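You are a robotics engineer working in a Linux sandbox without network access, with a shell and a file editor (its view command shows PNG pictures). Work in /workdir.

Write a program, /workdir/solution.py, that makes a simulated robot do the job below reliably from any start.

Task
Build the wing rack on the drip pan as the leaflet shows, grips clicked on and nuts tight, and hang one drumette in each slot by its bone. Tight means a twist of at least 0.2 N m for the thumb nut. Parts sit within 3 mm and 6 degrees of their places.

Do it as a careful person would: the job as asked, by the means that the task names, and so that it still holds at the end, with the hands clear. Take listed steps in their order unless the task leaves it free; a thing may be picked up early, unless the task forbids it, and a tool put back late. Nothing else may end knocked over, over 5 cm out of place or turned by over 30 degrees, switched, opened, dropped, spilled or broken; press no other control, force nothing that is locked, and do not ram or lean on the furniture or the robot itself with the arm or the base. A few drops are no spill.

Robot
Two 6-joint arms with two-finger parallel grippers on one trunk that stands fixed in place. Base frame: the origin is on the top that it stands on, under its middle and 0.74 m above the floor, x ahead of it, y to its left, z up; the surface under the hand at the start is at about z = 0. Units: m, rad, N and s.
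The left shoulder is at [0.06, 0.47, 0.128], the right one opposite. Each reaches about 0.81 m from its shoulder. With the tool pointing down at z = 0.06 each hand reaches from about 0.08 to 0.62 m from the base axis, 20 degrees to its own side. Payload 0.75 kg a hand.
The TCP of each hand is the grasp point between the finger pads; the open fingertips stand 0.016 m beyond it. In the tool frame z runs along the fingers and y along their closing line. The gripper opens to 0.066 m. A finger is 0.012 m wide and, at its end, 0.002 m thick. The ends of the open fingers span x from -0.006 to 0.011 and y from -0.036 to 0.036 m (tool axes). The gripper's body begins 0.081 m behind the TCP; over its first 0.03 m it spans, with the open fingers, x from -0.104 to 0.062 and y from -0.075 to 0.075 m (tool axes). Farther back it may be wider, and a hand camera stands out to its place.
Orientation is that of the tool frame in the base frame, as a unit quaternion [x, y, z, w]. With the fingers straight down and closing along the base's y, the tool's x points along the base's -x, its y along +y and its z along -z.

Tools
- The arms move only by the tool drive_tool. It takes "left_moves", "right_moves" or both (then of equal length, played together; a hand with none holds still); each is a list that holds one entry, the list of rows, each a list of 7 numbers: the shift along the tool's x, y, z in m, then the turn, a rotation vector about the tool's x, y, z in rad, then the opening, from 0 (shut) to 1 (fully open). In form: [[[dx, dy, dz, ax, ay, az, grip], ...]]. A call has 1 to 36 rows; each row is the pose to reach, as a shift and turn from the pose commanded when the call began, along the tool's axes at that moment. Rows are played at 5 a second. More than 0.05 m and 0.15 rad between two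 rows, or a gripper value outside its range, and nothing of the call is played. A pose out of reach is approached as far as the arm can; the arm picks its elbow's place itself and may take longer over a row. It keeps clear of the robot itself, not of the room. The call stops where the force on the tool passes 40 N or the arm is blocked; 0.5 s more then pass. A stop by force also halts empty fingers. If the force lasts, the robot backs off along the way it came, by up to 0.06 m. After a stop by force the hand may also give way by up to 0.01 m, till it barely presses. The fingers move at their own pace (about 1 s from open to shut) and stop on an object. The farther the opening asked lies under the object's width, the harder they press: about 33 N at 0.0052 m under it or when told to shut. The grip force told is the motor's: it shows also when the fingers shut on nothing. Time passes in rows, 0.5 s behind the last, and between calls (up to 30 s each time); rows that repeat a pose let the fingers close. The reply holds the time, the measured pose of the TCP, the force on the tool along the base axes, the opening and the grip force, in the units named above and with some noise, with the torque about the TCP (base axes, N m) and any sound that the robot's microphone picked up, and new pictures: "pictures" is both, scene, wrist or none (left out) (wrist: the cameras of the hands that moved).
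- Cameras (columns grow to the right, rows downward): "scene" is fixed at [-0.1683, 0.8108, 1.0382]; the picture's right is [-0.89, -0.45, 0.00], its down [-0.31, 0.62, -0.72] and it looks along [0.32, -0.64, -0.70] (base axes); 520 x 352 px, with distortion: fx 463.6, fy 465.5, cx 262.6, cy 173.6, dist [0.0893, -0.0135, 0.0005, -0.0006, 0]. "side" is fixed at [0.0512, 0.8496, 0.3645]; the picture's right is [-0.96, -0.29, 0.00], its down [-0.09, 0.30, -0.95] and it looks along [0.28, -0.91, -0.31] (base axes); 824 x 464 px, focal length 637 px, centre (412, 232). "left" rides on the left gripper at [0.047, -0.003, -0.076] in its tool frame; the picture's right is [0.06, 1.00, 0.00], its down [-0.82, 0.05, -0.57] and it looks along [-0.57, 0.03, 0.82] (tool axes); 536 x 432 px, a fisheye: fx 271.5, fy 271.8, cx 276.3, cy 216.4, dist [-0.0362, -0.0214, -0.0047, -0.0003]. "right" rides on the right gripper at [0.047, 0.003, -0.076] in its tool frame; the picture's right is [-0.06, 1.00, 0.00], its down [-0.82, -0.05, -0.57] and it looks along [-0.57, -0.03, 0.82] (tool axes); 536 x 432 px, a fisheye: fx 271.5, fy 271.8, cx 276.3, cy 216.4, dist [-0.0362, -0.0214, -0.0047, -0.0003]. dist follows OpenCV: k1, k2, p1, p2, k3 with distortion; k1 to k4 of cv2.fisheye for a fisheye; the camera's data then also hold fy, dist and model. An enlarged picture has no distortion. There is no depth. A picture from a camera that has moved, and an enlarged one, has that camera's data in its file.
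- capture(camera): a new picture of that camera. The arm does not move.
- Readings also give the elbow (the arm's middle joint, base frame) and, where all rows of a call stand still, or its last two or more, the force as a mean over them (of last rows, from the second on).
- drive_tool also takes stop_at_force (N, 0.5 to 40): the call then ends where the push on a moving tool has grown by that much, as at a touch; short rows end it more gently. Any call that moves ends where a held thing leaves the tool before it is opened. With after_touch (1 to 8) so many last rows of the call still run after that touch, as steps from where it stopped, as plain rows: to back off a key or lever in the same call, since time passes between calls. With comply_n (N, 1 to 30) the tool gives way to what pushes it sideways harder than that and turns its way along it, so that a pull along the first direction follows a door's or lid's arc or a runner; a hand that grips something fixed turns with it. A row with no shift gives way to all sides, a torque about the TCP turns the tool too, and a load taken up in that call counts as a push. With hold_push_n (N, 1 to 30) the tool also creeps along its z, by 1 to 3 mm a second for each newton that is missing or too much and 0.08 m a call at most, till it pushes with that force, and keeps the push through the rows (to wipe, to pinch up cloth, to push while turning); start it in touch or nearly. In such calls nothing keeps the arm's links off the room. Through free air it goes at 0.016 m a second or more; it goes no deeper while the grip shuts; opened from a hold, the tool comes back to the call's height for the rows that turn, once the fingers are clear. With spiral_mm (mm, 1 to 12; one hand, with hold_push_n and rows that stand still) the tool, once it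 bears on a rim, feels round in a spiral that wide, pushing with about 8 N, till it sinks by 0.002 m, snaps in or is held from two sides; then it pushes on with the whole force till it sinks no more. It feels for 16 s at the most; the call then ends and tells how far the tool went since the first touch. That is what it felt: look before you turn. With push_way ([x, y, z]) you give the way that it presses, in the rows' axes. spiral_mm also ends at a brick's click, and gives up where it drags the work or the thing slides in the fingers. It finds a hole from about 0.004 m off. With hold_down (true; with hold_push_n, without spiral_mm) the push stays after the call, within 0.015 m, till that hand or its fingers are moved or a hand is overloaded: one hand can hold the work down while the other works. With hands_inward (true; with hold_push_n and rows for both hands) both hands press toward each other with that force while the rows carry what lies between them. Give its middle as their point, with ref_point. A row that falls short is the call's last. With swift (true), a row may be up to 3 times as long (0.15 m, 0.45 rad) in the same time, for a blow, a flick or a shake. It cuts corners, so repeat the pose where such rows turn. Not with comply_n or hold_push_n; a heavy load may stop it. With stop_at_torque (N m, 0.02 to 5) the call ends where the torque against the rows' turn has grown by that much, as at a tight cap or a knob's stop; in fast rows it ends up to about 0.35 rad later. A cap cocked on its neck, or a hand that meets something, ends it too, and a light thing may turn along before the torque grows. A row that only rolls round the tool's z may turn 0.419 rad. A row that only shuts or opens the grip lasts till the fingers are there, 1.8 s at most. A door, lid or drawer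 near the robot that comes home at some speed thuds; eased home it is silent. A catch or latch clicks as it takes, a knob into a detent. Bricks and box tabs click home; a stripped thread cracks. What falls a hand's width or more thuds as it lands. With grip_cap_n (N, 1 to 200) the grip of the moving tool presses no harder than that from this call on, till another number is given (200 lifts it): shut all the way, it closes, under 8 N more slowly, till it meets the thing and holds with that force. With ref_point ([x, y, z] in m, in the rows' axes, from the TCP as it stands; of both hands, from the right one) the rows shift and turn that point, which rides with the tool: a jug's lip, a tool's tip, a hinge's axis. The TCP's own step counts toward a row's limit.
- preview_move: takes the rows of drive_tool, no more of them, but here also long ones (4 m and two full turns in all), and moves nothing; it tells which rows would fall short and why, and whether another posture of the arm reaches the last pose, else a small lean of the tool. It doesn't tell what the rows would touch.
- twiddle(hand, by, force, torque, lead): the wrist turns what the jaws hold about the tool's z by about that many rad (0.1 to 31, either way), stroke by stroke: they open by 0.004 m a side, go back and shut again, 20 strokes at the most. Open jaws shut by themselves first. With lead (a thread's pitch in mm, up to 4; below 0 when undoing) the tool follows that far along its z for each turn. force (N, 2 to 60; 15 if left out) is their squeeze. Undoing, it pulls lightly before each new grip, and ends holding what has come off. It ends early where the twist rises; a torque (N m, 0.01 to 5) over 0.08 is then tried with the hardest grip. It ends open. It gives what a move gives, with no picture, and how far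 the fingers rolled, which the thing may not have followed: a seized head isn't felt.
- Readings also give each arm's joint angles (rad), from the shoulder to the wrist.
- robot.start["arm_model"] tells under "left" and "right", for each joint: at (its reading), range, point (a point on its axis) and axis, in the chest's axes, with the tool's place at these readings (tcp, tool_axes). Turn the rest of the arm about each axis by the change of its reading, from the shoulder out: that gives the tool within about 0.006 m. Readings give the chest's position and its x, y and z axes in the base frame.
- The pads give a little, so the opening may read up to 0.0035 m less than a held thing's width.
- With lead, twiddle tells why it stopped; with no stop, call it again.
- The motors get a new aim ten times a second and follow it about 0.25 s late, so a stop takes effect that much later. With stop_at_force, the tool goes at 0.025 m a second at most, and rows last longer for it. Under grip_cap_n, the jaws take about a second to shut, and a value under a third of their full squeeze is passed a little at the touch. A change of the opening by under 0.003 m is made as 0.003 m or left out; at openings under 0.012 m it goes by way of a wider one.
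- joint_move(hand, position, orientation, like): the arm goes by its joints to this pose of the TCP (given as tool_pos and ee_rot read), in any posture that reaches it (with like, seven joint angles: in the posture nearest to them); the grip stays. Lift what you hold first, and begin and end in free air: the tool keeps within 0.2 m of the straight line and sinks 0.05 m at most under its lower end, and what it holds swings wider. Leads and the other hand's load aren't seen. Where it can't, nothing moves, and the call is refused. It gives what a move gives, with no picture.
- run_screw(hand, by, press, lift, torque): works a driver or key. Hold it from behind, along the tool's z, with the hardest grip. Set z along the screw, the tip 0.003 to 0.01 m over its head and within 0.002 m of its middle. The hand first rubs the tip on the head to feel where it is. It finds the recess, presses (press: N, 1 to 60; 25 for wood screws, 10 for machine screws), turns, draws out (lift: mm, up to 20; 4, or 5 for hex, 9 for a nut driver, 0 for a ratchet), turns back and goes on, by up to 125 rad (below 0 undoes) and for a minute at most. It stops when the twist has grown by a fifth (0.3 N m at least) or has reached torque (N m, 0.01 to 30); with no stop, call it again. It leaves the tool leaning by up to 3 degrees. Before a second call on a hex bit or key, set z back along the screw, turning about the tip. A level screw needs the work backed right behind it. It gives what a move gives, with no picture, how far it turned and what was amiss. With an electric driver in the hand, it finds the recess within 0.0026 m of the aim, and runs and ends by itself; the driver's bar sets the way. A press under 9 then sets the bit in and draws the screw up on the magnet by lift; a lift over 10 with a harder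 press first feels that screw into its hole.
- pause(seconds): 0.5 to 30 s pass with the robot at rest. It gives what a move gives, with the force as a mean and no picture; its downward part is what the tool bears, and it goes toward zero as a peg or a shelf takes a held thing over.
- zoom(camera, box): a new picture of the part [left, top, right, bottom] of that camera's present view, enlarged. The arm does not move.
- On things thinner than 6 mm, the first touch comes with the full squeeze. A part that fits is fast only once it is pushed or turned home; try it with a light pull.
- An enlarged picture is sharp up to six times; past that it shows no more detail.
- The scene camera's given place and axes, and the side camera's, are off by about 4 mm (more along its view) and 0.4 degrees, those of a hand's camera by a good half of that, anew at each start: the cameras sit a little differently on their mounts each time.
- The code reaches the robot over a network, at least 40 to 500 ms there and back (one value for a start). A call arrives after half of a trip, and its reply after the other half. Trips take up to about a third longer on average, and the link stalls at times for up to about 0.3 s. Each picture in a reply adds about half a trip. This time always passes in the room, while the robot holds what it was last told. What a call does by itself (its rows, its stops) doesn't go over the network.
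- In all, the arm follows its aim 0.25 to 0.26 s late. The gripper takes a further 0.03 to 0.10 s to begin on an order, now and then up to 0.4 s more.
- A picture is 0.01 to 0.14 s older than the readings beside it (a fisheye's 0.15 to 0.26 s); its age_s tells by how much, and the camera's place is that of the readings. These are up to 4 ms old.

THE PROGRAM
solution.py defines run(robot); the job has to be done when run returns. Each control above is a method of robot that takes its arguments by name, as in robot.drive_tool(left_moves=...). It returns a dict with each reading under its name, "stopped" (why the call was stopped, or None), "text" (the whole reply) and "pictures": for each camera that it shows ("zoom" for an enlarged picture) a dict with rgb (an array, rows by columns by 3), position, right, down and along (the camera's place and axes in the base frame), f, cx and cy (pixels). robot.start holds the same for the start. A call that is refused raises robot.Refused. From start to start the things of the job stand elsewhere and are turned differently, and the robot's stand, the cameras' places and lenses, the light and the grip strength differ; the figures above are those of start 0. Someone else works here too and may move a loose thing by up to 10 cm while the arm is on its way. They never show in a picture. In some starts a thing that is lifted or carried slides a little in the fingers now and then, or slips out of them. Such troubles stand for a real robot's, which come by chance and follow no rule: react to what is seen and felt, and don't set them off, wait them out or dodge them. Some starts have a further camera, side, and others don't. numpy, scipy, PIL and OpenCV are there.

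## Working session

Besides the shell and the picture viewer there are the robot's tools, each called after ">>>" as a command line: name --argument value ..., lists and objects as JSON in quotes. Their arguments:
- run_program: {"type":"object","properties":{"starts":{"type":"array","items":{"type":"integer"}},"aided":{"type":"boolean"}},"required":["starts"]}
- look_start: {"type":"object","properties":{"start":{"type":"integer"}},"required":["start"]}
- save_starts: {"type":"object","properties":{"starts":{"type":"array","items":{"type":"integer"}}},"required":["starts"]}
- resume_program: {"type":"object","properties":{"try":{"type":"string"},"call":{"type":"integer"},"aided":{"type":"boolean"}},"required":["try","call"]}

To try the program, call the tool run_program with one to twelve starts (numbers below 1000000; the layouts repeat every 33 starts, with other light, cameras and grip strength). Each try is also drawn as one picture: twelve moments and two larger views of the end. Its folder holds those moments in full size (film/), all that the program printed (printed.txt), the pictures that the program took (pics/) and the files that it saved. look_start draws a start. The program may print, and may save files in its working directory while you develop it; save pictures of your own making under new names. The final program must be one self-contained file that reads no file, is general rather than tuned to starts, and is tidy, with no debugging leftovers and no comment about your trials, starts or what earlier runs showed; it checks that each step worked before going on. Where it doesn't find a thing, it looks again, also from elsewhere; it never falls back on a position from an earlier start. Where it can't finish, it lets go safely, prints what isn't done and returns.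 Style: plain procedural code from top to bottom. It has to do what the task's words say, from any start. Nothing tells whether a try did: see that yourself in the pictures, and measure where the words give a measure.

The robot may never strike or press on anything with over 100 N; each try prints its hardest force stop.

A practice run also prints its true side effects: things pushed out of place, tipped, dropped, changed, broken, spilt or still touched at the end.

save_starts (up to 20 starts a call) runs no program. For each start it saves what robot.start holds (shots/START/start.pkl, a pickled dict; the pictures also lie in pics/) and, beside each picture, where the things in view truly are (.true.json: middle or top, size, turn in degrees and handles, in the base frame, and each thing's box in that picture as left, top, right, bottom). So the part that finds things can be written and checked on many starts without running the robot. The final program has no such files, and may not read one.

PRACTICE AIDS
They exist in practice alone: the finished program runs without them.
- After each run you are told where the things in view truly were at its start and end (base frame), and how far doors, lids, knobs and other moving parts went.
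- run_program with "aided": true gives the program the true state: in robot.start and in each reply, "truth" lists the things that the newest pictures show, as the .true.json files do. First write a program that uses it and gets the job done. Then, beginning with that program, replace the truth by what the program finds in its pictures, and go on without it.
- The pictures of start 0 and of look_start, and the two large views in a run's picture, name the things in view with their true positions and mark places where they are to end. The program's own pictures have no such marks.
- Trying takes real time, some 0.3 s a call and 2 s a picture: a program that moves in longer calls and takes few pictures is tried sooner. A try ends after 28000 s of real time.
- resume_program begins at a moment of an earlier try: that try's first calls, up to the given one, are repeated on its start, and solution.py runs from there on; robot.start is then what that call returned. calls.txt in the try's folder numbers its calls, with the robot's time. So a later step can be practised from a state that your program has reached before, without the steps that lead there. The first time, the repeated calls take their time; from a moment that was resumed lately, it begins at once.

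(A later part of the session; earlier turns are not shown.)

```bash
cd /workdir && cat src/40_motion.py src/45_setup.py src/50_find.py
```

```text
# ---------------------------------------------------------------- moving an arm
# Poses are true poses. Each is turned into the command that makes the soft, sticky joints stop there.

STIFFNESS = np.array([43.0, 265, 227, 10, 37, 10.4])           # N m per rad
SAG = np.array([0, 3.0, 3.0, 15, 12, 0]) * 1e-3                # rad per N m of the arm's own weight
PLAY = np.array([3.2, 10.5, 6.5, 1.2, 1.2, 5.0]) * 1e-3         # rad lost to friction
FULL_OPENING = 0.066


class Trouble(Exception):
    """A step did not work; it may be tried again."""


def call(control, **arguments):
    reply = getattr(LINK["robot"], control)(**arguments)
    if "left_tool_pos" in reply:
        LINK["reading"] = reply
    return reply


def held_by(hand):
    return next((thing for thing in THINGS if thing["hand"] == hand), None)


def aim_of(hand):
    """The true pose that the hand was last sent to."""
    return forward(hand, ARM[hand]["joints"] + ARM[hand]["offsets"]["value"])[:2]


def raised(pose, height):
    return pose[0] + height * UP, pose[1]


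def command_for(hand, push=None):
    """The pose to command for the wanted joint angles, pushing with this force."""
    arm = ARM[hand]
    push = arm["push"] if push is None else push
    pos, rot, axes, points = forward(hand, arm["joints"] + arm["offsets"]["value"])
    wrist = pos - WRIST_TO_TCP * rot[:, 2]
    weights = ((1, 7.8, 0.3 * points[1] + 0.7 * points[2]), (2, 7.2, 0.37 * points[2] + 0.63 * wrist),
               (4, 7.0, wrist + 0.09 * rot[:, 2]))
    torque = sum(weight * jacobian(axes, points, at)[2] * (np.arange(6) <= last) for last, weight, at in weights)
    extra = SAG * torque + PLAY * arm["way"] + arm["bias"] + push @ jacobian(axes, points, pos)[:3] / STIFFNESS
    return forward(hand, arm["joints"] + extra)[:2]


def take_stock(hand):
    """After a call that ended on its own: go on from where the hand is."""
    arm = ARM[hand]
    arm.update(joints=read_joints(hand), command=read_pose(hand), way=np.zeros(6), bias=np.zeros(6),
               push=np.zeros(3), in_step=False)


def get_in_step(hand):
    """Give the command anew in the base frame, since rows only tell changes. The hand must be free."""
    if not ARM[hand]["in_step"]:
        pos, rot = command_for(hand)
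        call("joint_move", hand=hand, position=pos.tolist(), orientation=Rotation.from_matrix(rot).as_quat().tolist())
        ARM[hand].update(command=(pos, rot), in_step=True)


def play(hand, commands, **options):
    arm, rows, last = ARM[hand], [], ARM[hand]["command"]
    for pos, rot in commands:
        shift, twist = pos - last[0], turn_vector(rot @ last[1].T)
        count = int(max(norm(shift) / 0.049, norm(twist) / 0.148)) + 1
        rows += [nudged(last, np.r_[shift, twist] * (k + 1) / count) for k in range(count)]
        last = pos, rot
    for first in range(0, len(rows), 36):
        steps = [compose(inverse(arm["command"]), pose) for pose in rows[first:first + 36]]
        moves = [[*shift.tolist(), *turn_vector(twist).tolist(), arm["grip"]] for shift, twist in steps]
        reply = call("drive_tool", **{hand + "_moves": [moves]}, **options)
        arm["command"] = rows[first:first + 36][-1]
        if reply["stopped"]:
            take_stock(hand)
            raise Trouble(f"the {hand} hand was stopped: {reply['stopped']}")
    return reply


def follow(hand, poses, rest=0, **options):
    arm, commands = ARM[hand], []
    for pose in poses:
        joints = solve_joints(hand, pose, arm["joints"] + arm["offsets"]["value"]) - arm["offsets"]["value"]
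        arm["way"] = np.clip(arm["way"] + (joints - arm["joints"]) / 0.002, -1, 1)
        arm["joints"] = joints
        commands.append(command_for(hand))
    return play(hand, commands + commands[-1:] * rest, **options)


def between(hand, start, end, step, ease=False):
    """Poses on the straight way, turning the way round that the wrist can."""
    (yaw, lean), (end_yaw, end_lean) = yaw_and_lean(start[1]), yaw_and_lean(end[1])
    swing = wrap((end_yaw - roll_of(hand, end)) - (yaw - roll_of(hand, start)))
    change = roll_of(hand, end) - roll_of(hand, start) + swing
    angle = np.hypot(change, norm(end_lean - lean))
    count = int(max(norm(end[0] - start[0]) / step, angle / min(0.14, 8 * step))) + 1
    shares = list(np.arange(1, count + 1) / count)
    if ease:
        shares[-1:] = 1 - np.array([0.45, 0.15, 0]) / count
    return [within_reach(hand, (start[0] + share * (end[0] - start[0]),
                                turn(lean + share * (end_lean - lean)) @ pointing_down(yaw + share * change)))
            for share in shares]


def move(hand, pose, step=0.012, rest=0):
    return follow(hand, between(hand, aim_of(hand), pose, step, ease=step > 0.005), rest)


def settle(hand, tolerance=1 * MM, height=3 * MM, tip=None):
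    """Correct until the tip (a point in the tool frame) is this near its aim.

    The heavy joints stick, so the last millimetres sideways are made up with the wrist.
    """
    arm, tip = ARM[hand], np.zeros(3) if tip is None else tip
    for attempt in range(8):
        joints = read_joints(hand)
        pos, rot, axes, points = forward(hand, joints + arm["offsets"]["value"])
        rates = jacobian(axes, points, pos + rot @ tip)[:3]
        error = arm["joints"] - joints
        miss = rates @ error
        step = np.where(np.abs(error) > np.array([4, 6, 6, 99, 99, 9]) * 1e-3, error, 0)
        if abs(miss[2]) > height:
            step[1] = (miss[2] - rates[2, 2] * step[2]) / rates[2, 1]
        elif norm(miss[:2]) < tolerance and (attempt > 2 or not step[[0, 5]].any()):
            break
        step[3:5] = np.linalg.lstsq(rates[:2, 3:5], (miss - rates @ step)[:2], rcond=0.05)[0]
        arm["way"] = np.where(np.abs(step) > 5e-4, np.sign(step), arm["way"])
        arm["bias"] += step
        play(hand, [command_for(hand)] * 2)
    return miss


def press(hand, force, rows=5, **options):
    """Build up a push (a force in the base frame) from where the hand is aimed."""
    start = ARM[hand]["push"]
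    ARM[hand]["push"] = np.array(force, float)
    shares = np.minimum(np.arange(1, rows + 2) / rows, 1)
    return play(hand, [command_for(hand, start + share * (force - start)) for share in shares], **options)


def set_grip(hand, width, **options):
    ARM[hand]["grip"] = float(np.clip(width / FULL_OPENING, 0, 1))
    return play(hand, [ARM[hand]["command"]], **options)


# ---------------------------------------------------------------- keeping clear

def gap_to(points, shape):
    return min((points @ planes[:, :3].T + planes[:, 3]).max(1).min() for planes in shape["solids"])


def surroundings(hand, ignore=(), alone=False):
    """What this hand may run into, as (pose, shape)."""
    found = [(pose_of(thing), thing["shape"]) for thing in THINGS
             if thing["value"] is not None and thing["hand"] != hand and not any(thing is one for one in ignore)]
    return found + FIXTURES + [(tool_pose(other(hand)), shape) for shape in (HAND_BODY, fingers_shape(66)) if not alone]


def clearance(pose, width, things, load=None, enough=0.03):
    """The least gap between the hand at this pose, with its load (pose in the hand, shape), and the things."""
    parts = [(pose, HAND_BODY)] + ([] if width is None else [(pose, fingers_shape(round(width / MM)))])
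    if load:
        parts.append((compose(pose, load[0]), load[1]))
    least = enough
    for (pos, rot), shape in parts:
        points = shape["bulk"] @ rot.T + pos
        low, high = points.min(0) - least, points.max(0) + least
        for (at, axes), solid in things:
            if norm(np.clip(at, low, high) - at) < solid["size"]:
                near = solid["bulk"] @ axes.T + at
                if (near.min(0) < high).all() and (near.max(0) > low).all():
                    least = min(least, gap_to((near - pos) @ rot, shape), gap_to((points - at) @ axes, solid))
    return least


def can_reach(hand, pose, spare=0.0):
    return spare_reach(hand, pose) >= spare and abs(roll_of(hand, pose)) < 160 * DEG


def travel(hand, goal, rest=2):
    """Go to a pose in free air, as high over the things as need be."""
    arm, thing = ARM[hand], held_by(hand)
    start, goal, things = aim_of(hand), within_reach(hand, goal), surroundings(hand)
    load, width = thing and (thing["value"], thing["shape"]), opening(hand)
    hang = -((thing["shape"]["bulk"] @ thing["value"][1].T + thing["value"][0]) @ start[1].T)[:, 2].min() if thing else 0.02
    lowest = max(hang, 0.02) + (0.11 if norm(flat(goal[0] - start[0])) > 0.08 else 0)
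    step, routes = 0.025 if thing else 0.04, []
    ends = [clearance(pose, width, things, load) for pose in (start, goal)]
    for height in lowest + np.arange(0, 0.25, 0.03):
        over = [within_reach(hand, raised(pose, max(0, height - pose[0][2]))) for pose in (start, goal)]
        stops = [start] + [pose for pose, end in zip(over, (start, goal)) if pose[0][2] > end[0][2] + MM] + [goal]
        legs = list(zip(stops, stops[1:]))
        short = max(min(0.025, *(gap + 0.25 * norm(pose[0] - end[0]) for gap, end in zip(ends, (start, goal))))
                    - clearance(pose, width, things, load) for a, b in legs for pose in between(hand, a, b, 0.03))
        routes.append((short, height, legs))
        if short < 4 * MM:
            break
    legs = min(routes, key=lambda route: route[0] + 0.02 * route[1])[2]
    arm["bias"][[0, 3, 4, 5]] = 0
    follow(hand, [pose for a, b in legs for pose in between(hand, a, b, step, ease=True)], rest)
    get_in_step(hand)


def park(hand):
    """Rest the hand beside its own shoulder, out of the other's way."""
    place = np.array([0.3, 0.45 * side_of(hand), 0.27])
    if norm(aim_of(hand)[0] - place) > 0.05:
        travel(hand, (place, pointing_down(0)), rest=0)


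# ---------------------------------------------------------------- taking pictures

def viewpoint(hand, target, yaw, distance, pitch=0.0, off=10 * DEG):
    """The tool pose whose camera sees the target in the band that the fingers leave free."""
    rot = pointing_down(yaw, pitch)
    camera = target - distance * rot @ [-np.sin(off), 0, np.cos(off)]
    return camera - rot @ ARM[hand]["mount"]["value"][0], rot


def wide_view(hand):
    return make_view(hand, call("capture", camera=hand)["pictures"][hand])


def close_view(hand, points, margin=12):
    """An enlarged picture of these points, or the whole one if they spread too far."""
    arm = ARM[hand]
    pos, rot = compose(tool_pose(hand), arm["mount"]["value"])
    pixels = to_pixels(arm["lens"], (np.array(points) - pos) @ rot)
    middle, half = (pixels.max(0) + pixels.min(0)) / 2, np.maximum(np.ptp(pixels, axis=0) / 2 + margin, 36)
    corners = np.clip([middle - half, middle + half], 0, arm["size"])
    if half.max() > 150 or np.ptp(corners, axis=0).min() < 30:
        return wide_view(hand)
    return make_view(hand, call("zoom", camera=hand, box=corners.astype(int).ravel().tolist())["pictures"]["zoom"])
def set_up(robot):
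    start = robot.start
    LINK.update(robot=robot, reading=start)
    BELIEF.update(cov=np.zeros((0, 0)), estimates=[])
    THINGS.clear()
    chest, level = np.array(start["chest position"]), np.eye(3)
    for hand in HANDS:
        given, picture = start["arm_model"][hand], start["pictures"][hand]
        model = dict(at=np.array(given["at"])[JOINTS], axis=unit(np.array(given["axis"])[JOINTS]),
                     point=np.array(given["point"])[JOINTS] + chest, tcp=np.array(given["tcp"]) + chest,
                     rot=orthonormal(np.array(given["tool_axes"]).T), range=np.array(given["range"])[JOINTS].T)
        mount = compose(inverse(read_pose(hand)), camera_pose(picture))
        ARM[hand] = dict(model=model, given_mount=mount, grip=1.0, size=picture["rgb"].shape[1::-1],
                         lens={key: picture[key] for key in ("f", "fy", "cx", "cy", "dist", "model")},
                         offsets=new_estimate([0.02, 0.015, 0.02, 0.035, 0.04, 0.035], value=np.zeros(6)),
                         mount=new_estimate(spread(2.5, 2.5, 0.3, 0.3), value=mount))
        take_stock(hand)
    for name, count in dict(pan=1, leaflet=1, grip=2, cup=1, post=2, plate=1, nut=2, drumette=12).items():
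        for _ in range(count):
            new_thing(name, SHAPES[name])
    pole = plain_shape(lathe([(50, 0), (50, 45), (24, 110)], 12), lathe([(24, 0), (24, 700)], 12))
    base = plain_shape(lathe([(110, 0), (110, 20), (65, 80), (65, 170)], 12))
    FIXTURES[:] = [((np.zeros(3), level), pole)] + [((flat(shoulder(hand)), level), base) for hand in HANDS]
# ---------------------------------------------------------------- finding things

CELL = 2.5 * MM
TABLE = np.stack(np.meshgrid(np.arange(-0.1, 0.72, CELL), np.arange(-0.7, 0.7, CELL), 0.0, indexing="ij"), -1)[:, :, 0]


def free_of_hands(view):
    """Which pixels show the table and its things, rather than the robot, the leaflet or the lens's rim."""
    if "free" not in view:
        height, width = view["image"].shape[:2]
        pixels = np.stack(np.meshgrid(np.arange(2, width, 4), np.arange(2, height, 4)), -1)
        pos, rot = eye(view)
        rays = to_rays(view["lens"], pixels.reshape(-1, 2)) @ rot.T
        ends = pos + rays * ((pos[2] - 0.01) / np.maximum(-rays[:, [2]], 0.1))
        solids = [solid for solid in blockers(view) if solid[0] is None or solid[0]["name"] == "leaflet"]
        free = ~hidden(ends, pos, solids).reshape(pixels.shape[:2]) & in_picture(view, pixels)
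        view["free"] = cv2.resize(cv2.erode(free.astype(np.float32), np.ones((3, 3))), (width, height))
    return view["free"]


def colours(view):
    """Lightness, redness and blueness of every pixel, as logarithms relative to the bare table."""
    if "colours" not in view:
        logs = np.log(view["image"] + 8)
        found = np.dstack([logs[..., 1], logs[..., 0] - logs[..., 1], logs[..., 2] - logs[..., 1]])
        usable = found[(free_of_hands(view) > 0.5) & (view["image"].max(2) < 250)]
        view["colours"] = found - np.median(usable[usable[:, 0] > np.percentile(usable[:, 0], 65)], axis=0)
    return view["colours"]


def ramp(value, zero, one):
    return np.clip((value - zero) / (one - zero), 0, 1)


TINTS = dict(
    pan=lambda light, red, blue: ramp(light, -0.2, -0.5) * ramp(blue - red, -0.05, 0.1),
    grip=lambda light, red, blue: ramp(red, 0.45, 0.7) * ramp(red + blue, 0.25, 0.5),
    nut=lambda light, red, blue: ramp(light, -0.7, -1.1) * ramp(red - blue, 0.45, 0.25),
    drumette=lambda light, red, blue: ramp(red, 0.2, 0.35) * ramp(red + blue, -0.25, -0.1) * ramp(red + blue, 0.5, 0.3))
BLOTS = dict(pan=(10, 154, 84, 24), grip=(14, 32, 9, 8), nut=(14, 11, 11, 8), drumette=(27, 14, 14, 12))


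def sight_weights(view, height):
    """How well the view shows each cell of the table's grid at this height, and at which pixel."""
    points, camera = TABLE + height * UP, eye(view)
    pixels = project(view, points, camera)
    way = camera[0] - points
    distance = np.linalg.norm(way, axis=2)
    weight = (way[..., 2] / distance).clip(0) ** 4 / np.maximum(distance / 0.3, 0.7)
    return (weight * (sample(free_of_hands(view), pixels) > 0.5) * in_picture(view, pixels)).astype(np.float32), pixels


def peaks(score, yaws, count, apart):
    """The best cells of a score map, as (score, position, yaw)."""
    score, found = score.copy(), []
    for _ in range(count):
        at = np.unravel_index(score.argmax(), score.shape)
        found.append((score[at], TABLE[at], yaws[at]))
        score[np.linalg.norm(TABLE - TABLE[at], axis=2) < apart] = -1
    return found


def blot_scores(name, views, yaws):
    """For each cell, how well a blot of this thing's colour and size fits there, and at which yaw."""
    height, length, width, border = np.array(BLOTS[name]) * MM
    total, weights = 0, 0.03
    for view in views:
        weight, pixels = sight_weights(view, height)
        tint = TINTS[name](*np.moveaxis(colours(view), 2, 0)).astype(np.float32)
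        total, weights = total + weight * (2 * sample(tint, pixels) - 1), weights + weight
    half = int((np.hypot(length, width) + border) / CELL) + 1
    grid, scores = np.stack(np.mgrid[-half:half + 1, -half:half + 1], -1) * CELL, []
    for yaw in yaws:
        outside = (np.abs(grid @ spin(yaw)[:2, :2]) - (length, width)).max(2)
        core, rim = outside < 0, (outside > CELL) & (outside < CELL + border)
        pattern = 0.6 * core / core.sum() - 0.4 * rim / rim.sum()
        scores.append(cv2.filter2D(total / weights, -1, pattern.astype(np.float32), borderType=cv2.BORDER_CONSTANT))
    return np.max(scores, 0), np.array(yaws)[np.argmax(scores, 0)]


def slopes_of(view):
    if "slopes" not in view:
        logs = cv2.GaussianBlur(np.log(view["image"] + 12), (0, 0), 0.8)
        view["slopes"] = [cv2.Sobel(logs, -1, dx, 1 - dx, scale=1 / 8) for dx in (1, 0)]
    return view["slopes"]


def outline_scores(name, views, yaws, height, allowed):
    """For each allowed cell, how well this thing's edges show if it stands there, and at which yaw."""
    shape, block = SHAPES[name], 14
    sights = [sight_weights(view, height + 0.02)[0] for view in views]
    best, best_yaw = np.full(allowed.shape, -1.0), np.zeros(allowed.shape)
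    for i, j in np.unique(np.argwhere(allowed) // block, axis=0) * block:
        cells = np.s_[i:i + block, j:j + block]
        places = TABLE[cells].reshape(-1, 3) + height * UP
        ranking = np.argsort([-sight[cells].mean() for sight in sights])
        for yaw in yaws:
            probe = dict(shape=shape, value=(places.mean(0), spin(yaw)), hand=None)
            total, count = 0, 20
            for view in (views[k] for k in ranking[:4]):
                own, _, normals, cues = expected_edges(view, probe, solids_of(probe, probe["value"], shape))
                if len(own):
                    pick = np.linspace(0, len(own) - 1, min(len(own), 70)).astype(int)
                    pixels = project(view, places[:, None] + own[pick] @ spin(yaw).T)
                    seen = sample(free_of_hands(view), pixels) * in_picture(view, pixels)
                    (dx, dy), (nx, ny) = (sample(slope, pixels) for slope in slopes_of(view)), normals[pick].T[..., None]
                    across, along = dx * nx + dy * ny, np.abs(dx * ny - dy * nx).mean(2)
                    across = np.where(cues[pick].any(1), (across * cues[pick]).sum(2), np.abs(across).mean(2)).clip(0)
                    total, count = total + (seen * (across - along) / (across + along + 0.03)).sum(1), count + seen.sum(1)
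            score = (total / count + np.zeros(len(places))).reshape(best[cells].shape)
            best_yaw[cells] = np.where(score > best[cells], yaw, best_yaw[cells])
            best[cells] = np.maximum(score, best[cells])
    return np.where(allowed, best, -1), best_yaw


def area(x, y):
    return (TABLE[..., 0] > x[0]) & (TABLE[..., 0] < x[1]) & (TABLE[..., 1] > y[0]) & (TABLE[..., 1] < y[1])


def named(name):
    return [thing for thing in THINGS if thing["name"] == name]


# half sizes of the patch round each kind in which no other thing's middle can stand
FOOTPRINTS = dict(pan=(160, 92), grip=(36, 14), cup=(26, 26), post=(20, 20), plate=(150, 52), nut=(18, 18),
                  drumette=(26, 26), leaflet=(112, 220))
# per kind: the height it stands at, how unsure that, its lean and yaw are, its yaws, its least score and share of edges
STANDING = dict(pan=(0, 0.2, 0.1, 4, range(-40, 41, 4), 0.5, 0.3), leaflet=(0, 1, 0.3, 0.5, [0], 0.25, 0.4),
                grip=(5, 4, 4, 6, range(0, 180, 10), 0.55, 0.33), cup=(0, 0.5, 0.2, 0, [0], 0.25, 0.33),
                post=(8, 1, 0.7, 5, [0], 0.15, 0.36), plate=(20, 1.5, 0.3, 2, range(-12, 13, 4), 0.25, 0.4),
                nut=(5, 4, 3, 0, [0], 0.4, 0.4), drumette=(5, 1.5, 1.5, 0, [0], 0.2, 0.33))


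def unclaimed(thing):
    """The cells where this thing may stand, given where the others are."""
    free = area((-0.07, 0.69), (-0.68, 0.68))
    for (pos, _), shape in FIXTURES:
        free &= np.linalg.norm(TABLE - pos, axis=2) > shape["bulk"][:, 0].max() + 0.008
    for one in THINGS:
        if one is not thing and one["value"] is not None and not one["hand"] and one["name"] in FOOTPRINTS:
            if one["name"] != "pan" or thing["name"] in ("cup", "nut"):
                middle = spot_on(one, 0.1 if one["name"] == "leaflet" else 0)
                free &= (np.abs((TABLE - middle) @ spin(heading(one)))[..., :2] > np.array(FOOTPRINTS[one["name"]]) * MM).any(2)
    return free


def best_views(views, point, count):
    def worth(view):
        camera = eye(view)
        pixels = project(view, point + 0.025 * np.array([[1, 0, 0], [-1, 0, 0], [0, 1, 0], [0, -1, 0], [0, 0, 1]]), camera)
        seen = sample(free_of_hands(view), pixels[None])[0] * in_picture(view, pixels)
        return seen.mean() ** 2 * unit(camera[0] - point)[2] / norm(camera[0] - point)
    return [view for view in sorted(views, key=worth, reverse=True)[:count] if worth(view) > 0]


def spot(things, views, region):
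    """Find things of one kind in these views. Returns those that were not found."""
    name, missing = things[0]["name"], list(things)
    height, z, lean, turned, yaws, least_score, least_share = STANDING[name]
    for thing in things:
        thing["value"] = thing["hand"] = None
    allowed, yaws = region & unclaimed(things[0]), np.array(yaws) * DEG
    if name in BLOTS:
        score, best_yaws = blot_scores(name, views, yaws)
    else:
        score, best_yaws = outline_scores(name, views, yaws, height * MM, allowed)

    def share_at(pos, yaw, need=None):
        set_thing(missing[0], (pos + height * MM * UP, spin(yaw)), spread(25 if name == "pan" else 5, z, turned, lean))
        share = fit(best_views(views, pos + 0.02 * UP, 3), missing[:1], need)[0]
        if need is None or share < need:
            missing[0]["value"] = None
        return share

    guesses = [guess for guess in peaks(np.where(allowed, score, -1), best_yaws, len(things) + 3, 0.026) if guess[0] > least_score]
    if name not in BLOTS:
        guesses.sort(key=lambda guess: -guess[0] - share_at(*guess[1:]))
    for _, pos, yaw in guesses:
        if missing and unclaimed(missing[0])[tuple(((pos - TABLE[0, 0])[:2] / CELL).round().astype(int))]:
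            if share_at(pos, yaw, least_share) >= least_share:
                missing.pop(0)
    return missing


def look_from(hand, target, yaw, distance=0.3, pitch=0.0):
    travel(hand, viewpoint(hand, np.array(target, float), yaw, distance, pitch))
    return wide_view(hand)


def calibrate(hand):
    """Learn this arm's joint offsets from views of the pan from several sides. Returns the views."""
    pan, toward, views, good = named("pan")[0], -90 * DEG * side_of(hand), [], 0
    for yaw, pitch, distance, along, across in CALIBRATION_VIEWS * 2:
        centre = np.array([0.33, 0, 0]) if pan["value"] is None else pan["value"][0]
        views.append(look_from(hand, centre + [along, across * side_of(hand), 0], yaw * toward, distance, pitch * DEG))
        if pan["value"] is not None and fit(views[-1:], [pan], 0.3)[0] >= 0.3 or not spot([pan], views[-1:], area((0.1, 0.6), (-0.3, 0.3))):
            good += 1
        if good == len(CALIBRATION_VIEWS):
            return views
    raise Trouble("the pan is not to be seen")


CALIBRATION_VIEWS = [(0.5, 0, 0.33, -0.03, 0.03), (0.9, 15, 0.26, -0.04, 0.03), (1.7, 0, 0.24, 0.0, 0.05),
                     (1.2, 25, 0.2, 0.08, 0.02), (0.0, 15, 0.24, 0.0, 0.05), (-0.6, -10, 0.24, -0.08, 0.05),
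                     (0.6, -15, 0.2, -0.1, 0.04), (0.2, 20, 0.27, 0.03, 0.03)]
SURVEY_VIEWS = [(0.47, 0.24, 0, 15), (0.33, 0.25, 0, 0), (0.18, 0.22, 0, 0), (0.03, 0.2, 0, 0), (0.3, 0.38, -90, 0), (0.42, 0.42, 0, 0)]


def survey():
    """Calibrate both arms and find what is to be seen from above."""
    views, pan = [], named("pan")[0]
    for hand in HANDS:
        park(hand)
    for hand in ("right", "left"):
        views += calibrate(hand)
        for x, y, yaw, pitch in SURVEY_VIEWS:
            views.append(look_from(hand, (x, y * side_of(hand), 0), yaw * side_of(hand) * DEG, 0.32, pitch * DEG))
            fit(views[-1:], [pan], 0.35)
        park(hand)
    x, y, _ = pan["value"][0]
    everywhere = area((-1, 1), (-1, 1))
    for name, region in (("leaflet", area((x + 0.14, x + 0.34), (y - 0.12, y + 0.12))), ("grip", everywhere), ("drumette", everywhere),
                         ("plate", area((0.15, 0.5), (y + 0.12, y + 0.32))), ("post", area((0.15, 0.62), (y - 0.33, y - 0.1))),
                         ("nut", everywhere), ("cup", everywhere)):
        for view in views:
            view.pop("free", None)
        note(name, "missing", len(spot(named(name), views, region)), [(t["value"][0] * 1000, round(heading(t) / DEG)) for t in named(name) if t["value"] is not None])
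    for post in named("post"):
        if post["value"] is not None:
            set_thing(new_thing("holder", SHAPES["holder"]), post["value"], spread(1))
    return views
```

```bash
cd /workdir && cat src/60_handle.py src/80_main.py src/90_dev.py dv.py t24.py fakebot.py
```

```text
# ---------------------------------------------------------------- taking things up and setting them down

def hold(height, inset, width, openings, yaws, offsets=(0,), pitches=range(-30, 41, 10), ahead=3, force=200):
    """How a kind is taken: at what height on it, how far from the fingertips, and so on (mm, degrees, N)."""
    grasps = []
    for yaw in yaws:
        for pitch in pitches:
            for offset in offsets:
                rot = pointing_down(yaw * DEG, pitch * DEG)
                pos = (np.array([offset, 0, height]) - rot @ [ahead, 0, 16 - inset]) * MM
                grasps += [dict(pose=(pos, rot), pitch=pitch, width=width * MM, opening=wide * MM, force=force,
                                cost=abs(pitch) / 20 + (pitch < 0) * 0.2 + abs(offset) / 8 + (openings[0] - wide) / 8) for wide in openings]
    return sorted(grasps, key=lambda grasp: grasp["cost"])


ALL_ROUND = range(0, 360, 30)
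GRASPS = dict(grip=hold(11, 5, 18.3, (34, 25), (0, 180), (0, -20, 20)),
              cup=hold(21, 7, 45, (62, 54), ALL_ROUND, force=15),
              post=hold(92, 10, 16, (34,), (0, 90, 180, 270)),
              plate=hold(11, 6, 4.8, (24,), (0, 180), pitches=(0, 10, 20)),
              nut=hold(10, 6.5, 26.2, (42, 35), ALL_ROUND, ahead=0.5),
              drumette=hold(76, 6, 18.5, (38,), ALL_ROUND),
              pan=hold(31, 7, 24.9, (44,), (0, 180), (-SOCKET_X,)))
# the yaws at which each kind looks the same
SYMMETRY = dict(grip=(0, 180), cup=ALL_ROUND, post=(0, 90, 180, 270), plate=(0, 180), nut=ALL_ROUND, drumette=ALL_ROUND, pan=(0,))


def turned_by(pose, yaw):
    return pose[0], pose[1] @ spin(yaw)


def stance_cost(hand, pose, width, things, lift):
    """How awkward it is for the hand to stand here and to rise by lift."""
    spare = min(spare_reach(hand, pose), spare_reach(hand, raised(pose, lift)))
    if not can_reach(hand, pose) or spare < 0.002:
        return np.inf
    gap = min(clearance(raised(pose, height), width, things) for height in (0, lift))
    body = min(clearance(raised(pose, height), None, things) for height in (0, lift))
    cost = 6 * ramp(gap, 0.006, 0) + 40 * ramp(gap, 0.001, -0.005) + 4 * ramp(body, 0.02, 0) + ramp(spare, 0.02, 0)
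    return cost + (roll_of(hand, pose) / np.pi) ** 2


def plan_move(thing, goal, hands=HANDS, lifts=(0.01, 0.01), allow=None, yaws=None):
    """The hand, grasp and final yaw that take a thing to its goal most easily, or None."""
    best, start = dict(cost=12), pose_of(thing)
    for hand in hands:
        things, known = surroundings(hand, [thing], alone=True), {}

        def cost_at(pose, width, lift):
            key = (*pose[0].round(4), *pose[1].round(2).ravel(), width)
            if key not in known:
                known[key] = stance_cost(hand, pose, width, things, lift)
            return known[key]

        for grasp in GRASPS[thing["name"]]:
            if grasp["cost"] < best["cost"] and (allow is None or allow(grasp)):
                taking = grasp["cost"] + cost_at(compose(start, grasp["pose"]), grasp["opening"], lifts[0])
                for yaw in np.array(SYMMETRY[thing["name"]]) * DEG if taking < best["cost"] else ():
                    end = compose(turned_by(goal, yaw), grasp["pose"])
                    if yaws is None or yaws(hand, end):
                        cost = taking + cost_at(end, grasp["width"] + 0.006, lifts[1])
                        if cost < best["cost"]:
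                            best = dict(cost=cost, hand=hand, grasp=grasp, yaw=yaw)
    return best if "hand" in best else None


def outline_of(thing, low=-1.0, high=1.0):
    pos, rot = pose_of(thing)
    points = thing["shape"]["bulk"]
    return points[(points[:, 2] > low) & (points[:, 2] < high)] @ rot.T + pos


def take(hand, thing, grasp):
    """Look at a thing from close by and shut the fingers on it."""
    name, arm = thing["name"], ARM[hand]
    _, z, lean, turned, _, _, least_share = STANDING[name]
    park(other(hand))
    arm["grip"] = max(grasp["opening"] / FULL_OPENING, 0.8)
    top = thing["shape"]["bulk"][:, 2].max() - grasp["pose"][0][2] + 0.016
    travel(hand, raised(compose(pose_of(thing), grasp["pose"]), top + 0.035))
    views = [wide_view(hand) if name in ("plate", "pan") else close_view(hand, outline_of(thing), 22)]
    before = thing["value"][0]
    loosen(thing, spread(4, 0.3, min(turned, 3), lean / 4))
    if fit(views, [thing], least_share)[0] < least_share or norm(thing["value"][0] - before) > 0.012:
        raise Trouble(f"the {name} is not where it was")
    pose = compose(pose_of(thing), grasp["pose"])
    arm["grip"] = grasp["opening"] / FULL_OPENING
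    move(hand, raised(pose, min(top + 0.004, 0.03)))
    settle(hand, 1.2 * MM)
    move(hand, pose, 0.005)
    miss = settle(hand, 0.8 * MM, 1.2 * MM)
    pos, rot = compose(inverse(tool_pose(hand)), pose_of(thing))
    set_grip(hand, 0, grip_cap_n=grasp["force"])
    note("take", name, "miss", miss * 1000, "width", opening(hand) * 1000, "force", LINK["reading"][hand + "_gripper_force"], "moved", (tool_pose(hand)[0] - pose[0]) * 1000)
    if not grasp["width"] - 0.005 < opening(hand) < grasp["width"] + 0.003:
        raise Trouble(f"the fingers did not close on the {name}")
    square_on = inverse(grasp["pose"])
    pitched = turn_vector(rot @ square_on[1].T) * [0, 1, 0]
    set_thing(thing, (pos * [1, 0, 1], turn(pitched) @ square_on[1]), IN_HAND, hand)


IN_HAND = np.array([0.8 * MM, 0.5 * MM, 0.8 * MM, 0.7 * DEG, 1.0 * DEG, 0.7 * DEG])
SLIPPED = np.array([4 * MM, 0.5 * MM, 4 * MM, 1 * DEG, 8 * DEG, 1.5 * DEG])


def tool_for(thing, goal):
    return compose(goal, inverse(thing["value"]))


def let_go(hand, width):
    thing = held_by(hand)
    pose = pose_of(thing)
    set_grip(hand, width)
    set_thing(thing, pose, spread(1.5, 1, 1.5, 1))


def seat_pose(seat):
    return compose(named("pan")[0]["value"], seat)


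def seat(x=0.0, y=0.0, z=0.0):
    return np.array([x, y, z]) * MM, np.eye(3)


def carry_along():
    for thing in THINGS:
        if thing["seat"] and not thing["hand"]:
            thing["value"] = seat_pose(thing["seat"])


def take_aim(hand, thing, place, height):
    """Hold the thing over its place on the pan, and see exactly how both stand."""
    pan = named("pan")[0]
    travel(hand, raised(tool_for(thing, seat_pose(place)), height))
    target = seat_pose(place)[0] + 0.022 * np.array([[1, 1, 1], [1, -1, 0], [-1, 1, 0], [-1, -1, 1]])
    views = [wide_view(hand), close_view(hand, np.vstack([outline_of(thing, high=0.03), target]))]
    loosen(pan, spread(2, 0.05, 0.7, 0.02))
    shares = fit(views, [pan, thing], 0.3)
    carry_along()
    if min(shares) < 0.3:
        raise Trouble(f"the pan or the {thing['name']} is not where it should be")
def watch(hand, point, radius=0.06):
    return close_view(hand, point + radius * np.array([[1, 1, 1], [-1, -1, -0.5], [1, -1, 0], [-1, 1, 0]]))


def run(robot):
    set_up(robot)
    survey()
    keep_state("surveyed")
    print("readable", os.path.exists("/workdir/build.sh"), os.getcwd())
    pan = named("pan")[0]
    place = seat(0, -RIB_Y, TAB_TOP)
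    grip = named("grip")[0]
    plan = plan_move(grip, seat_pose(place))
    note(plan)
    hand = plan["hand"]
    place = turned_by(place, plan["yaw"])
    take(hand, grip, plan["grasp"])
    move(hand, raised(aim_of(hand), 0.02))
    take_aim(hand, grip, place, 0.035)
    travel("left", viewpoint("left", spot_on(pan, 0, -0.09, 0.02), -50 * DEG, 0.26, 40 * DEG, 25 * DEG))
    keep_state("aimed")
    goal = tool_for(grip, seat_pose(place))
    move(hand, raised(goal, 0.015))
    note("settled", settle(hand, 0.5 * MM, 1.5 * MM) * 1000)
    watch("left", spot_on(pan, 0, -0.09, 0.02))
    move(hand, raised(goal, 0.004), 0.003)
    note("down", (tool_pose(hand)[0] - goal[0]) * 1000, LINK["reading"][hand + "_ft_force"])
    watch("left", spot_on(pan, 0, -0.09, 0.02))
    for force in (3, 6, 9, 12, 16, 20, 25):
        press(hand, -force * UP, 3)
        note("press", force, (tool_pose(hand)[0] - goal[0]) * 1000, LINK["reading"][hand + "_ft_force"])
        watch("left", spot_on(pan, 0, -0.09, 0.02))
        if tool_pose(hand)[0][2] - goal[0][2] < -0.005:
            break
    press(hand, 0 * UP)
    let_go(hand, 0.026)
    move(hand, raised(goal, 0.04))
    watch("left", spot_on(pan, 0, -0.09, 0.02))
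    watch(hand, spot_on(pan, 0, -0.09, 0.02))
# ---------------------------------------------------------------- development only
import pickle, traceback, os, time as _time, copy as _copy
np.set_printoptions(precision=1, suppress=True, linewidth=200)
DEV = dict(n=0, calls=0, log=None, t0=0)


def note(*a):
    if DEV["log"] is None:
        DEV["log"] = open("log.txt", "w")
    print("%4d %6.1f" % (DEV["calls"], LINK["reading"]["time"]), *["%.2f" % x if isinstance(x, (float, np.floating)) else x for x in a], file=DEV["log"], flush=True)


def keep_state(name):
    shapes = {id(s): k for k, s in SHAPES.items()}
    saved = [(t, t["shape"]) for t in THINGS]
    for t, s in saved:
        t["shape"] = shapes.get(id(s), s)
    pickle.dump((ARM, BELIEF, THINGS, DEV["calls"], {k: v for k, v in LINK["reading"].items() if k not in ("pictures", "arm_model")}, FIXTURES, globals().get("JOB")), open("state_%s.pkl" % name, "wb"))
    for t, s in saved:
        t["shape"] = s
    note("state", name)


def take_state(data):
    a, b, c, DEV["calls"], reading, f, job = data
    ARM.clear(); ARM.update(a); BELIEF.clear(); BELIEF.update(b); THINGS[:] = c; FIXTURES[:] = f
    LINK["reading"] = reading
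    if job is not None:
        JOB.clear(); JOB.update(job)
    for t in THINGS:
        if isinstance(t["shape"], str):
            t["shape"] = SHAPES[t["shape"]]


_call, _fit, _make_view, _run = call, fit, make_view, run


def call(control, **arguments):
    reply = _call(control, **arguments)
    DEV["calls"] += 1
    if "left_tool_pos" in reply:
        extra = [l for l in reply["text"].split("\n") if l and not l.startswith(("left_", "right_", "chest", "time")) and "joints allow" not in l]
        if extra or reply["stopped"]:
            note("  *", control, reply["stopped"], " | ".join(extra)[:400])
    with open("replies.pkl", "ab") as f:
        pickle.dump((DEV["calls"], control, arguments, {k: v for k, v in reply.items() if k != "pictures"}, {h: _copy.deepcopy({k: ARM[h].get(k) for k in ("joints", "command", "way", "bias")}) for h in HANDS}), f)
    return reply


def make_view(hand, picture):
    view = _make_view(hand, picture)
    DEV["n"] += 1
    view["n"] = DEV["n"]
    pickle.dump(dict(view, image=cv2.imencode(".png", picture["rgb"])[1]), open("view_%03d.pkl" % DEV["n"], "wb"))
    return view


def overlay(view, things, text=""):
    image = np.ascontiguousarray(view["image"][..., ::-1]).clip(0, 255).astype(np.uint8)
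    solids = blockers(view)
    for t in things:
        if t["value"] is not None:
            for u in expected_edges(view, t, solids)[1]:
                cv2.circle(image, tuple(int(x) for x in u * 16), 12, (0, 255, 0), -1, cv2.LINE_AA, 4)
    cv2.putText(image, str(text), (3, 16), 0, 0.5, (255, 255, 0), 1)
    return image


def fit(views, things, need=None):
    if DEV.get("offline") or need is None:
        return _fit(views, things, need)
    DEV["f"] = DEV.get("f", 0) + 1
    name = "%03d_%d" % (views[-1]["n"], DEV["f"])
    saved = DEV["log"]; DEV["log"] = open(os.devnull, "w"); keep_state("fit" + name); DEV["log"] = saved
    pickle.dump(([v["n"] for v in views], [[t is x for x in THINGS].index(True) for t in things], need), open("args_fit%s.pkl" % name, "wb"))
    before = [t["value"] for t in things]
    shares = _fit(views, things, need)
    note("fit", name, " ".join("%s %.2f d%s r%s" % (t["name"], s, (t["value"][0] - b[0]) * 1000, turn_vector(t["value"][1] @ b[1].T) / DEG) for t, s, b in zip(things, shares, before)), "" if (shares >= need).all() else "REJECTED")
    for v in views:
        cv2.imwrite("fit_%s_%03d.jpg" % (name, v["n"]), overlay(v, things, name + " " + " ".join("%s %.2f" % (t["name"], s) for t, s in zip(things, shares))))
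    return shares


def run(robot):
    t0 = _time.time()
    try:
        _run(robot)
    except Exception:
        print(traceback.format_exc()[-900:])
        note(traceback.format_exc())
    note("end", "real", _time.time() - t0, "cpu", _time.process_time())
    keep_state("end")
import pickle,glob,copy,time,sys,os,json
for f in sorted(glob.glob('/workdir/src/*.py')): exec(compile(open(f).read(),f,'exec'))
np.set_printoptions(precision=2,suppress=True,linewidth=200)
from mont import mont
DEV['offline']=True; DEV['log']=sys.stdout; make_view=_make_view
class Fake: pass
def rundir(run): return glob.glob(f'/workdir/runs/{run}*')[0] if not os.path.isdir(f'/workdir/runs/{run}') else f'/workdir/runs/{run}'
def state(run,name): take_state(pickle.load(open(f'{rundir(run)}/state_{name}.pkl','rb')))
def view_of(run,n):
    v=pickle.load(open(f'{rundir(run)}/view_{n:03d}.pkl','rb')); v['image']=cv2.GaussianBlur(cv2.imdecode(v['image'],1).astype(np.float32),(0,0),0.7); return v
def fit_case(run,name):
    name=os.path.basename(glob.glob(f'{rundir(run)}/args_fit{name}*')[0])[8:-4]
    state(run,'fit'+name); a,b,need=pickle.load(open(f'{rundir(run)}/args_fit{name}.pkl','rb')); return [view_of(run,n) for n in a],[THINGS[k] for k in b],need
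def replies(run):
    f=open(f'{rundir(run)}/replies.pkl','rb'); out=[]
    while True:
        try: out.append(pickle.load(f))
        except EOFError: return out
def bgr(view): return np.ascontiguousarray(view['image'][...,::-1]).clip(0,255).astype(np.uint8)
def draw(view,things,sc=1,text=''):
    I=cv2.resize(bgr(view),None,fx=sc,fy=sc,interpolation=cv2.INTER_CUBIC); B=blockers(view)
    for t in things:
        if t['value'] is None: continue
        for u in expected_edges(view,t,B)[1]: cv2.circle(I,tuple(int(x) for x in ((u+.5)*sc-.5)*16),14,(0,255,0),-1,cv2.LINE_AA,4)
    cv2.putText(I,str(text),(3,16),0,0.5,(255,255,0),1); return I
from dv import *
import dv
for s in (0,5,9,24):
    run=f'010_start{s}'; state(run,'end'); FIXTURES[:]=[(p,plain_shape(lathe([(50,0),(50,45),(24,110)],12),lathe([(24,0),(24,700)],12)) if k==0 else plain_shape(lathe([(110,0),(110,20),(65,80),(65,170)],12))) for k,(p,_) in enumerate(FIXTURES)]; N=len(glob.glob(rundir(run)+'/view_*')); views=[view_of(run,n) for n in range(1,N+1)]
    for name, count in dict(leaflet=1, grip=2, cup=1, post=2, plate=1, nut=2, drumette=12).items():
        for _ in range(count): new_thing(name, SHAPES[name])
    x,y,_=THINGS[0]['value'][0]; print('start',s); everywhere = area((-1, 1), (-1, 1))
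    def ft(v,t,need):
        r=_fit(v,t,need); print('%.2f'%r[0] if t[0]['name']=='post' else '',end=' '); return r
    from dv import _fit
    dv.fit=ft
    for name, region in (("leaflet", area((x + 0.14, x + 0.34), (y - 0.12, y + 0.12))), ("grip", everywhere), ("drumette", everywhere),
                         ("plate", area((0.15, 0.5), (y + 0.12, y + 0.32))), ("post", area((0.15, 0.62), (y - 0.33, y - 0.1))),
                         ("nut", everywhere), ("cup", everywhere)):
        for view in views: view.pop("free", None)
        t0=time.time(); m=len(spot(named(name), views, region)); print(name,'missing',m,'%.0fs'%(time.time()-t0),' '.join('(%d,%d,%d,%d)'%(*(t["value"][0] * 1000), heading(t) / DEG) for t in named(name) if t["value"] is not None and name!='drumette'))
    if s==0: mont([draw(views[n],THINGS) for n in (9,10,14,15,27,28)],3,'v/a.png',1.15)
    for name,place in (('grip',seat(0,-RIB_Y,TAB_TOP)),('grip',seat(0,RIB_Y,TAB_TOP)),('cup',seat(0,0,3))):
        for t in named(name):
            t0=time.time(); p=plan_move(t,seat_pose(place)); print(name,p and (p['hand'],round(p['cost'],1),p['grasp']['pitch'],p['grasp']['opening'],p['grasp']['pose'][0]*1000,p['yaw']/DEG),'%.1fs'%(time.time()-t0))
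from dv import *
class Bot:
    """kinematic stand-in, only for catching slips of the pen"""
    def __init__(s,n=0):
        s.start=pickle.load(open(f'/workdir/shots/{n}/start.pkl','rb')); s.r={k:v for k,v in s.start.items()}; s.r['stopped']=None; s.r['text']=''; s.cmd={}
    def pose(s,h): return s.cmd.get(h) or (np.array(s.r[h+'_tool_pos']),Rotation.from_quat(s.r[h+'_ee_rot']).as_matrix())
    def put(s,h,p):
        s.cmd[h]=p; q=np.array(s.r[h+'_joint angles']); q[JOINTS]=solve_joints(h,p,q[JOINTS]); lo,hi=ARM[h]['model']['range']
        if (q[JOINTS]<lo).any() or (q[JOINTS]>hi).any(): print('RANGE',h,q,p[0])
        s.r=dict(s.r,**{h+'_tool_pos':list(p[0]),h+'_ee_rot':list(Rotation.from_matrix(p[1]).as_quat()),h+'_joint angles':list(q)})
    def drive_tool(s,**k):
        for h in HANDS:
            if h+'_moves' in k:
                rows=np.array(k[h+'_moves'][0]); p0=s.pose(h); d=np.diff(np.vstack([np.zeros(7),rows]),axis=0); assert len(rows)<=36 and np.linalg.norm(d[:,:3],axis=1).max()<.05
                for r in rows: s.put(h,compose(p0,(r[:3],turn(r[3:6]))))
                s.r['time']+=.2*len(rows)+.7; s.r[h+'_grip_width']=.066*r[6]
        return s.r
    def joint_move(s,hand,position,orientation): s.put(hand,(np.array(position),Rotation.from_quat(orientation).as_matrix())); return s.r
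    def preview_move(s,**k): return {'text':''}
    def capture(s,camera):
        p,R=compose(s.pose(camera),ARM[camera]['given_mount']); return {'pictures':{camera:dict(s.start['pictures'][camera],position=p,right=R[:,0],down=R[:,1],along=R[:,2])}}
if __name__=='__main__':
    os.makedirs('/tmp/fb',exist_ok=True); os.chdir('/tmp/fb'); import dv; dv.pan_guess=lambda v:((np.array([.373,.06,0]),np.eye(3)),1); dv.fit=lambda *a,**k:np.ones(3); run(Bot(4))
```

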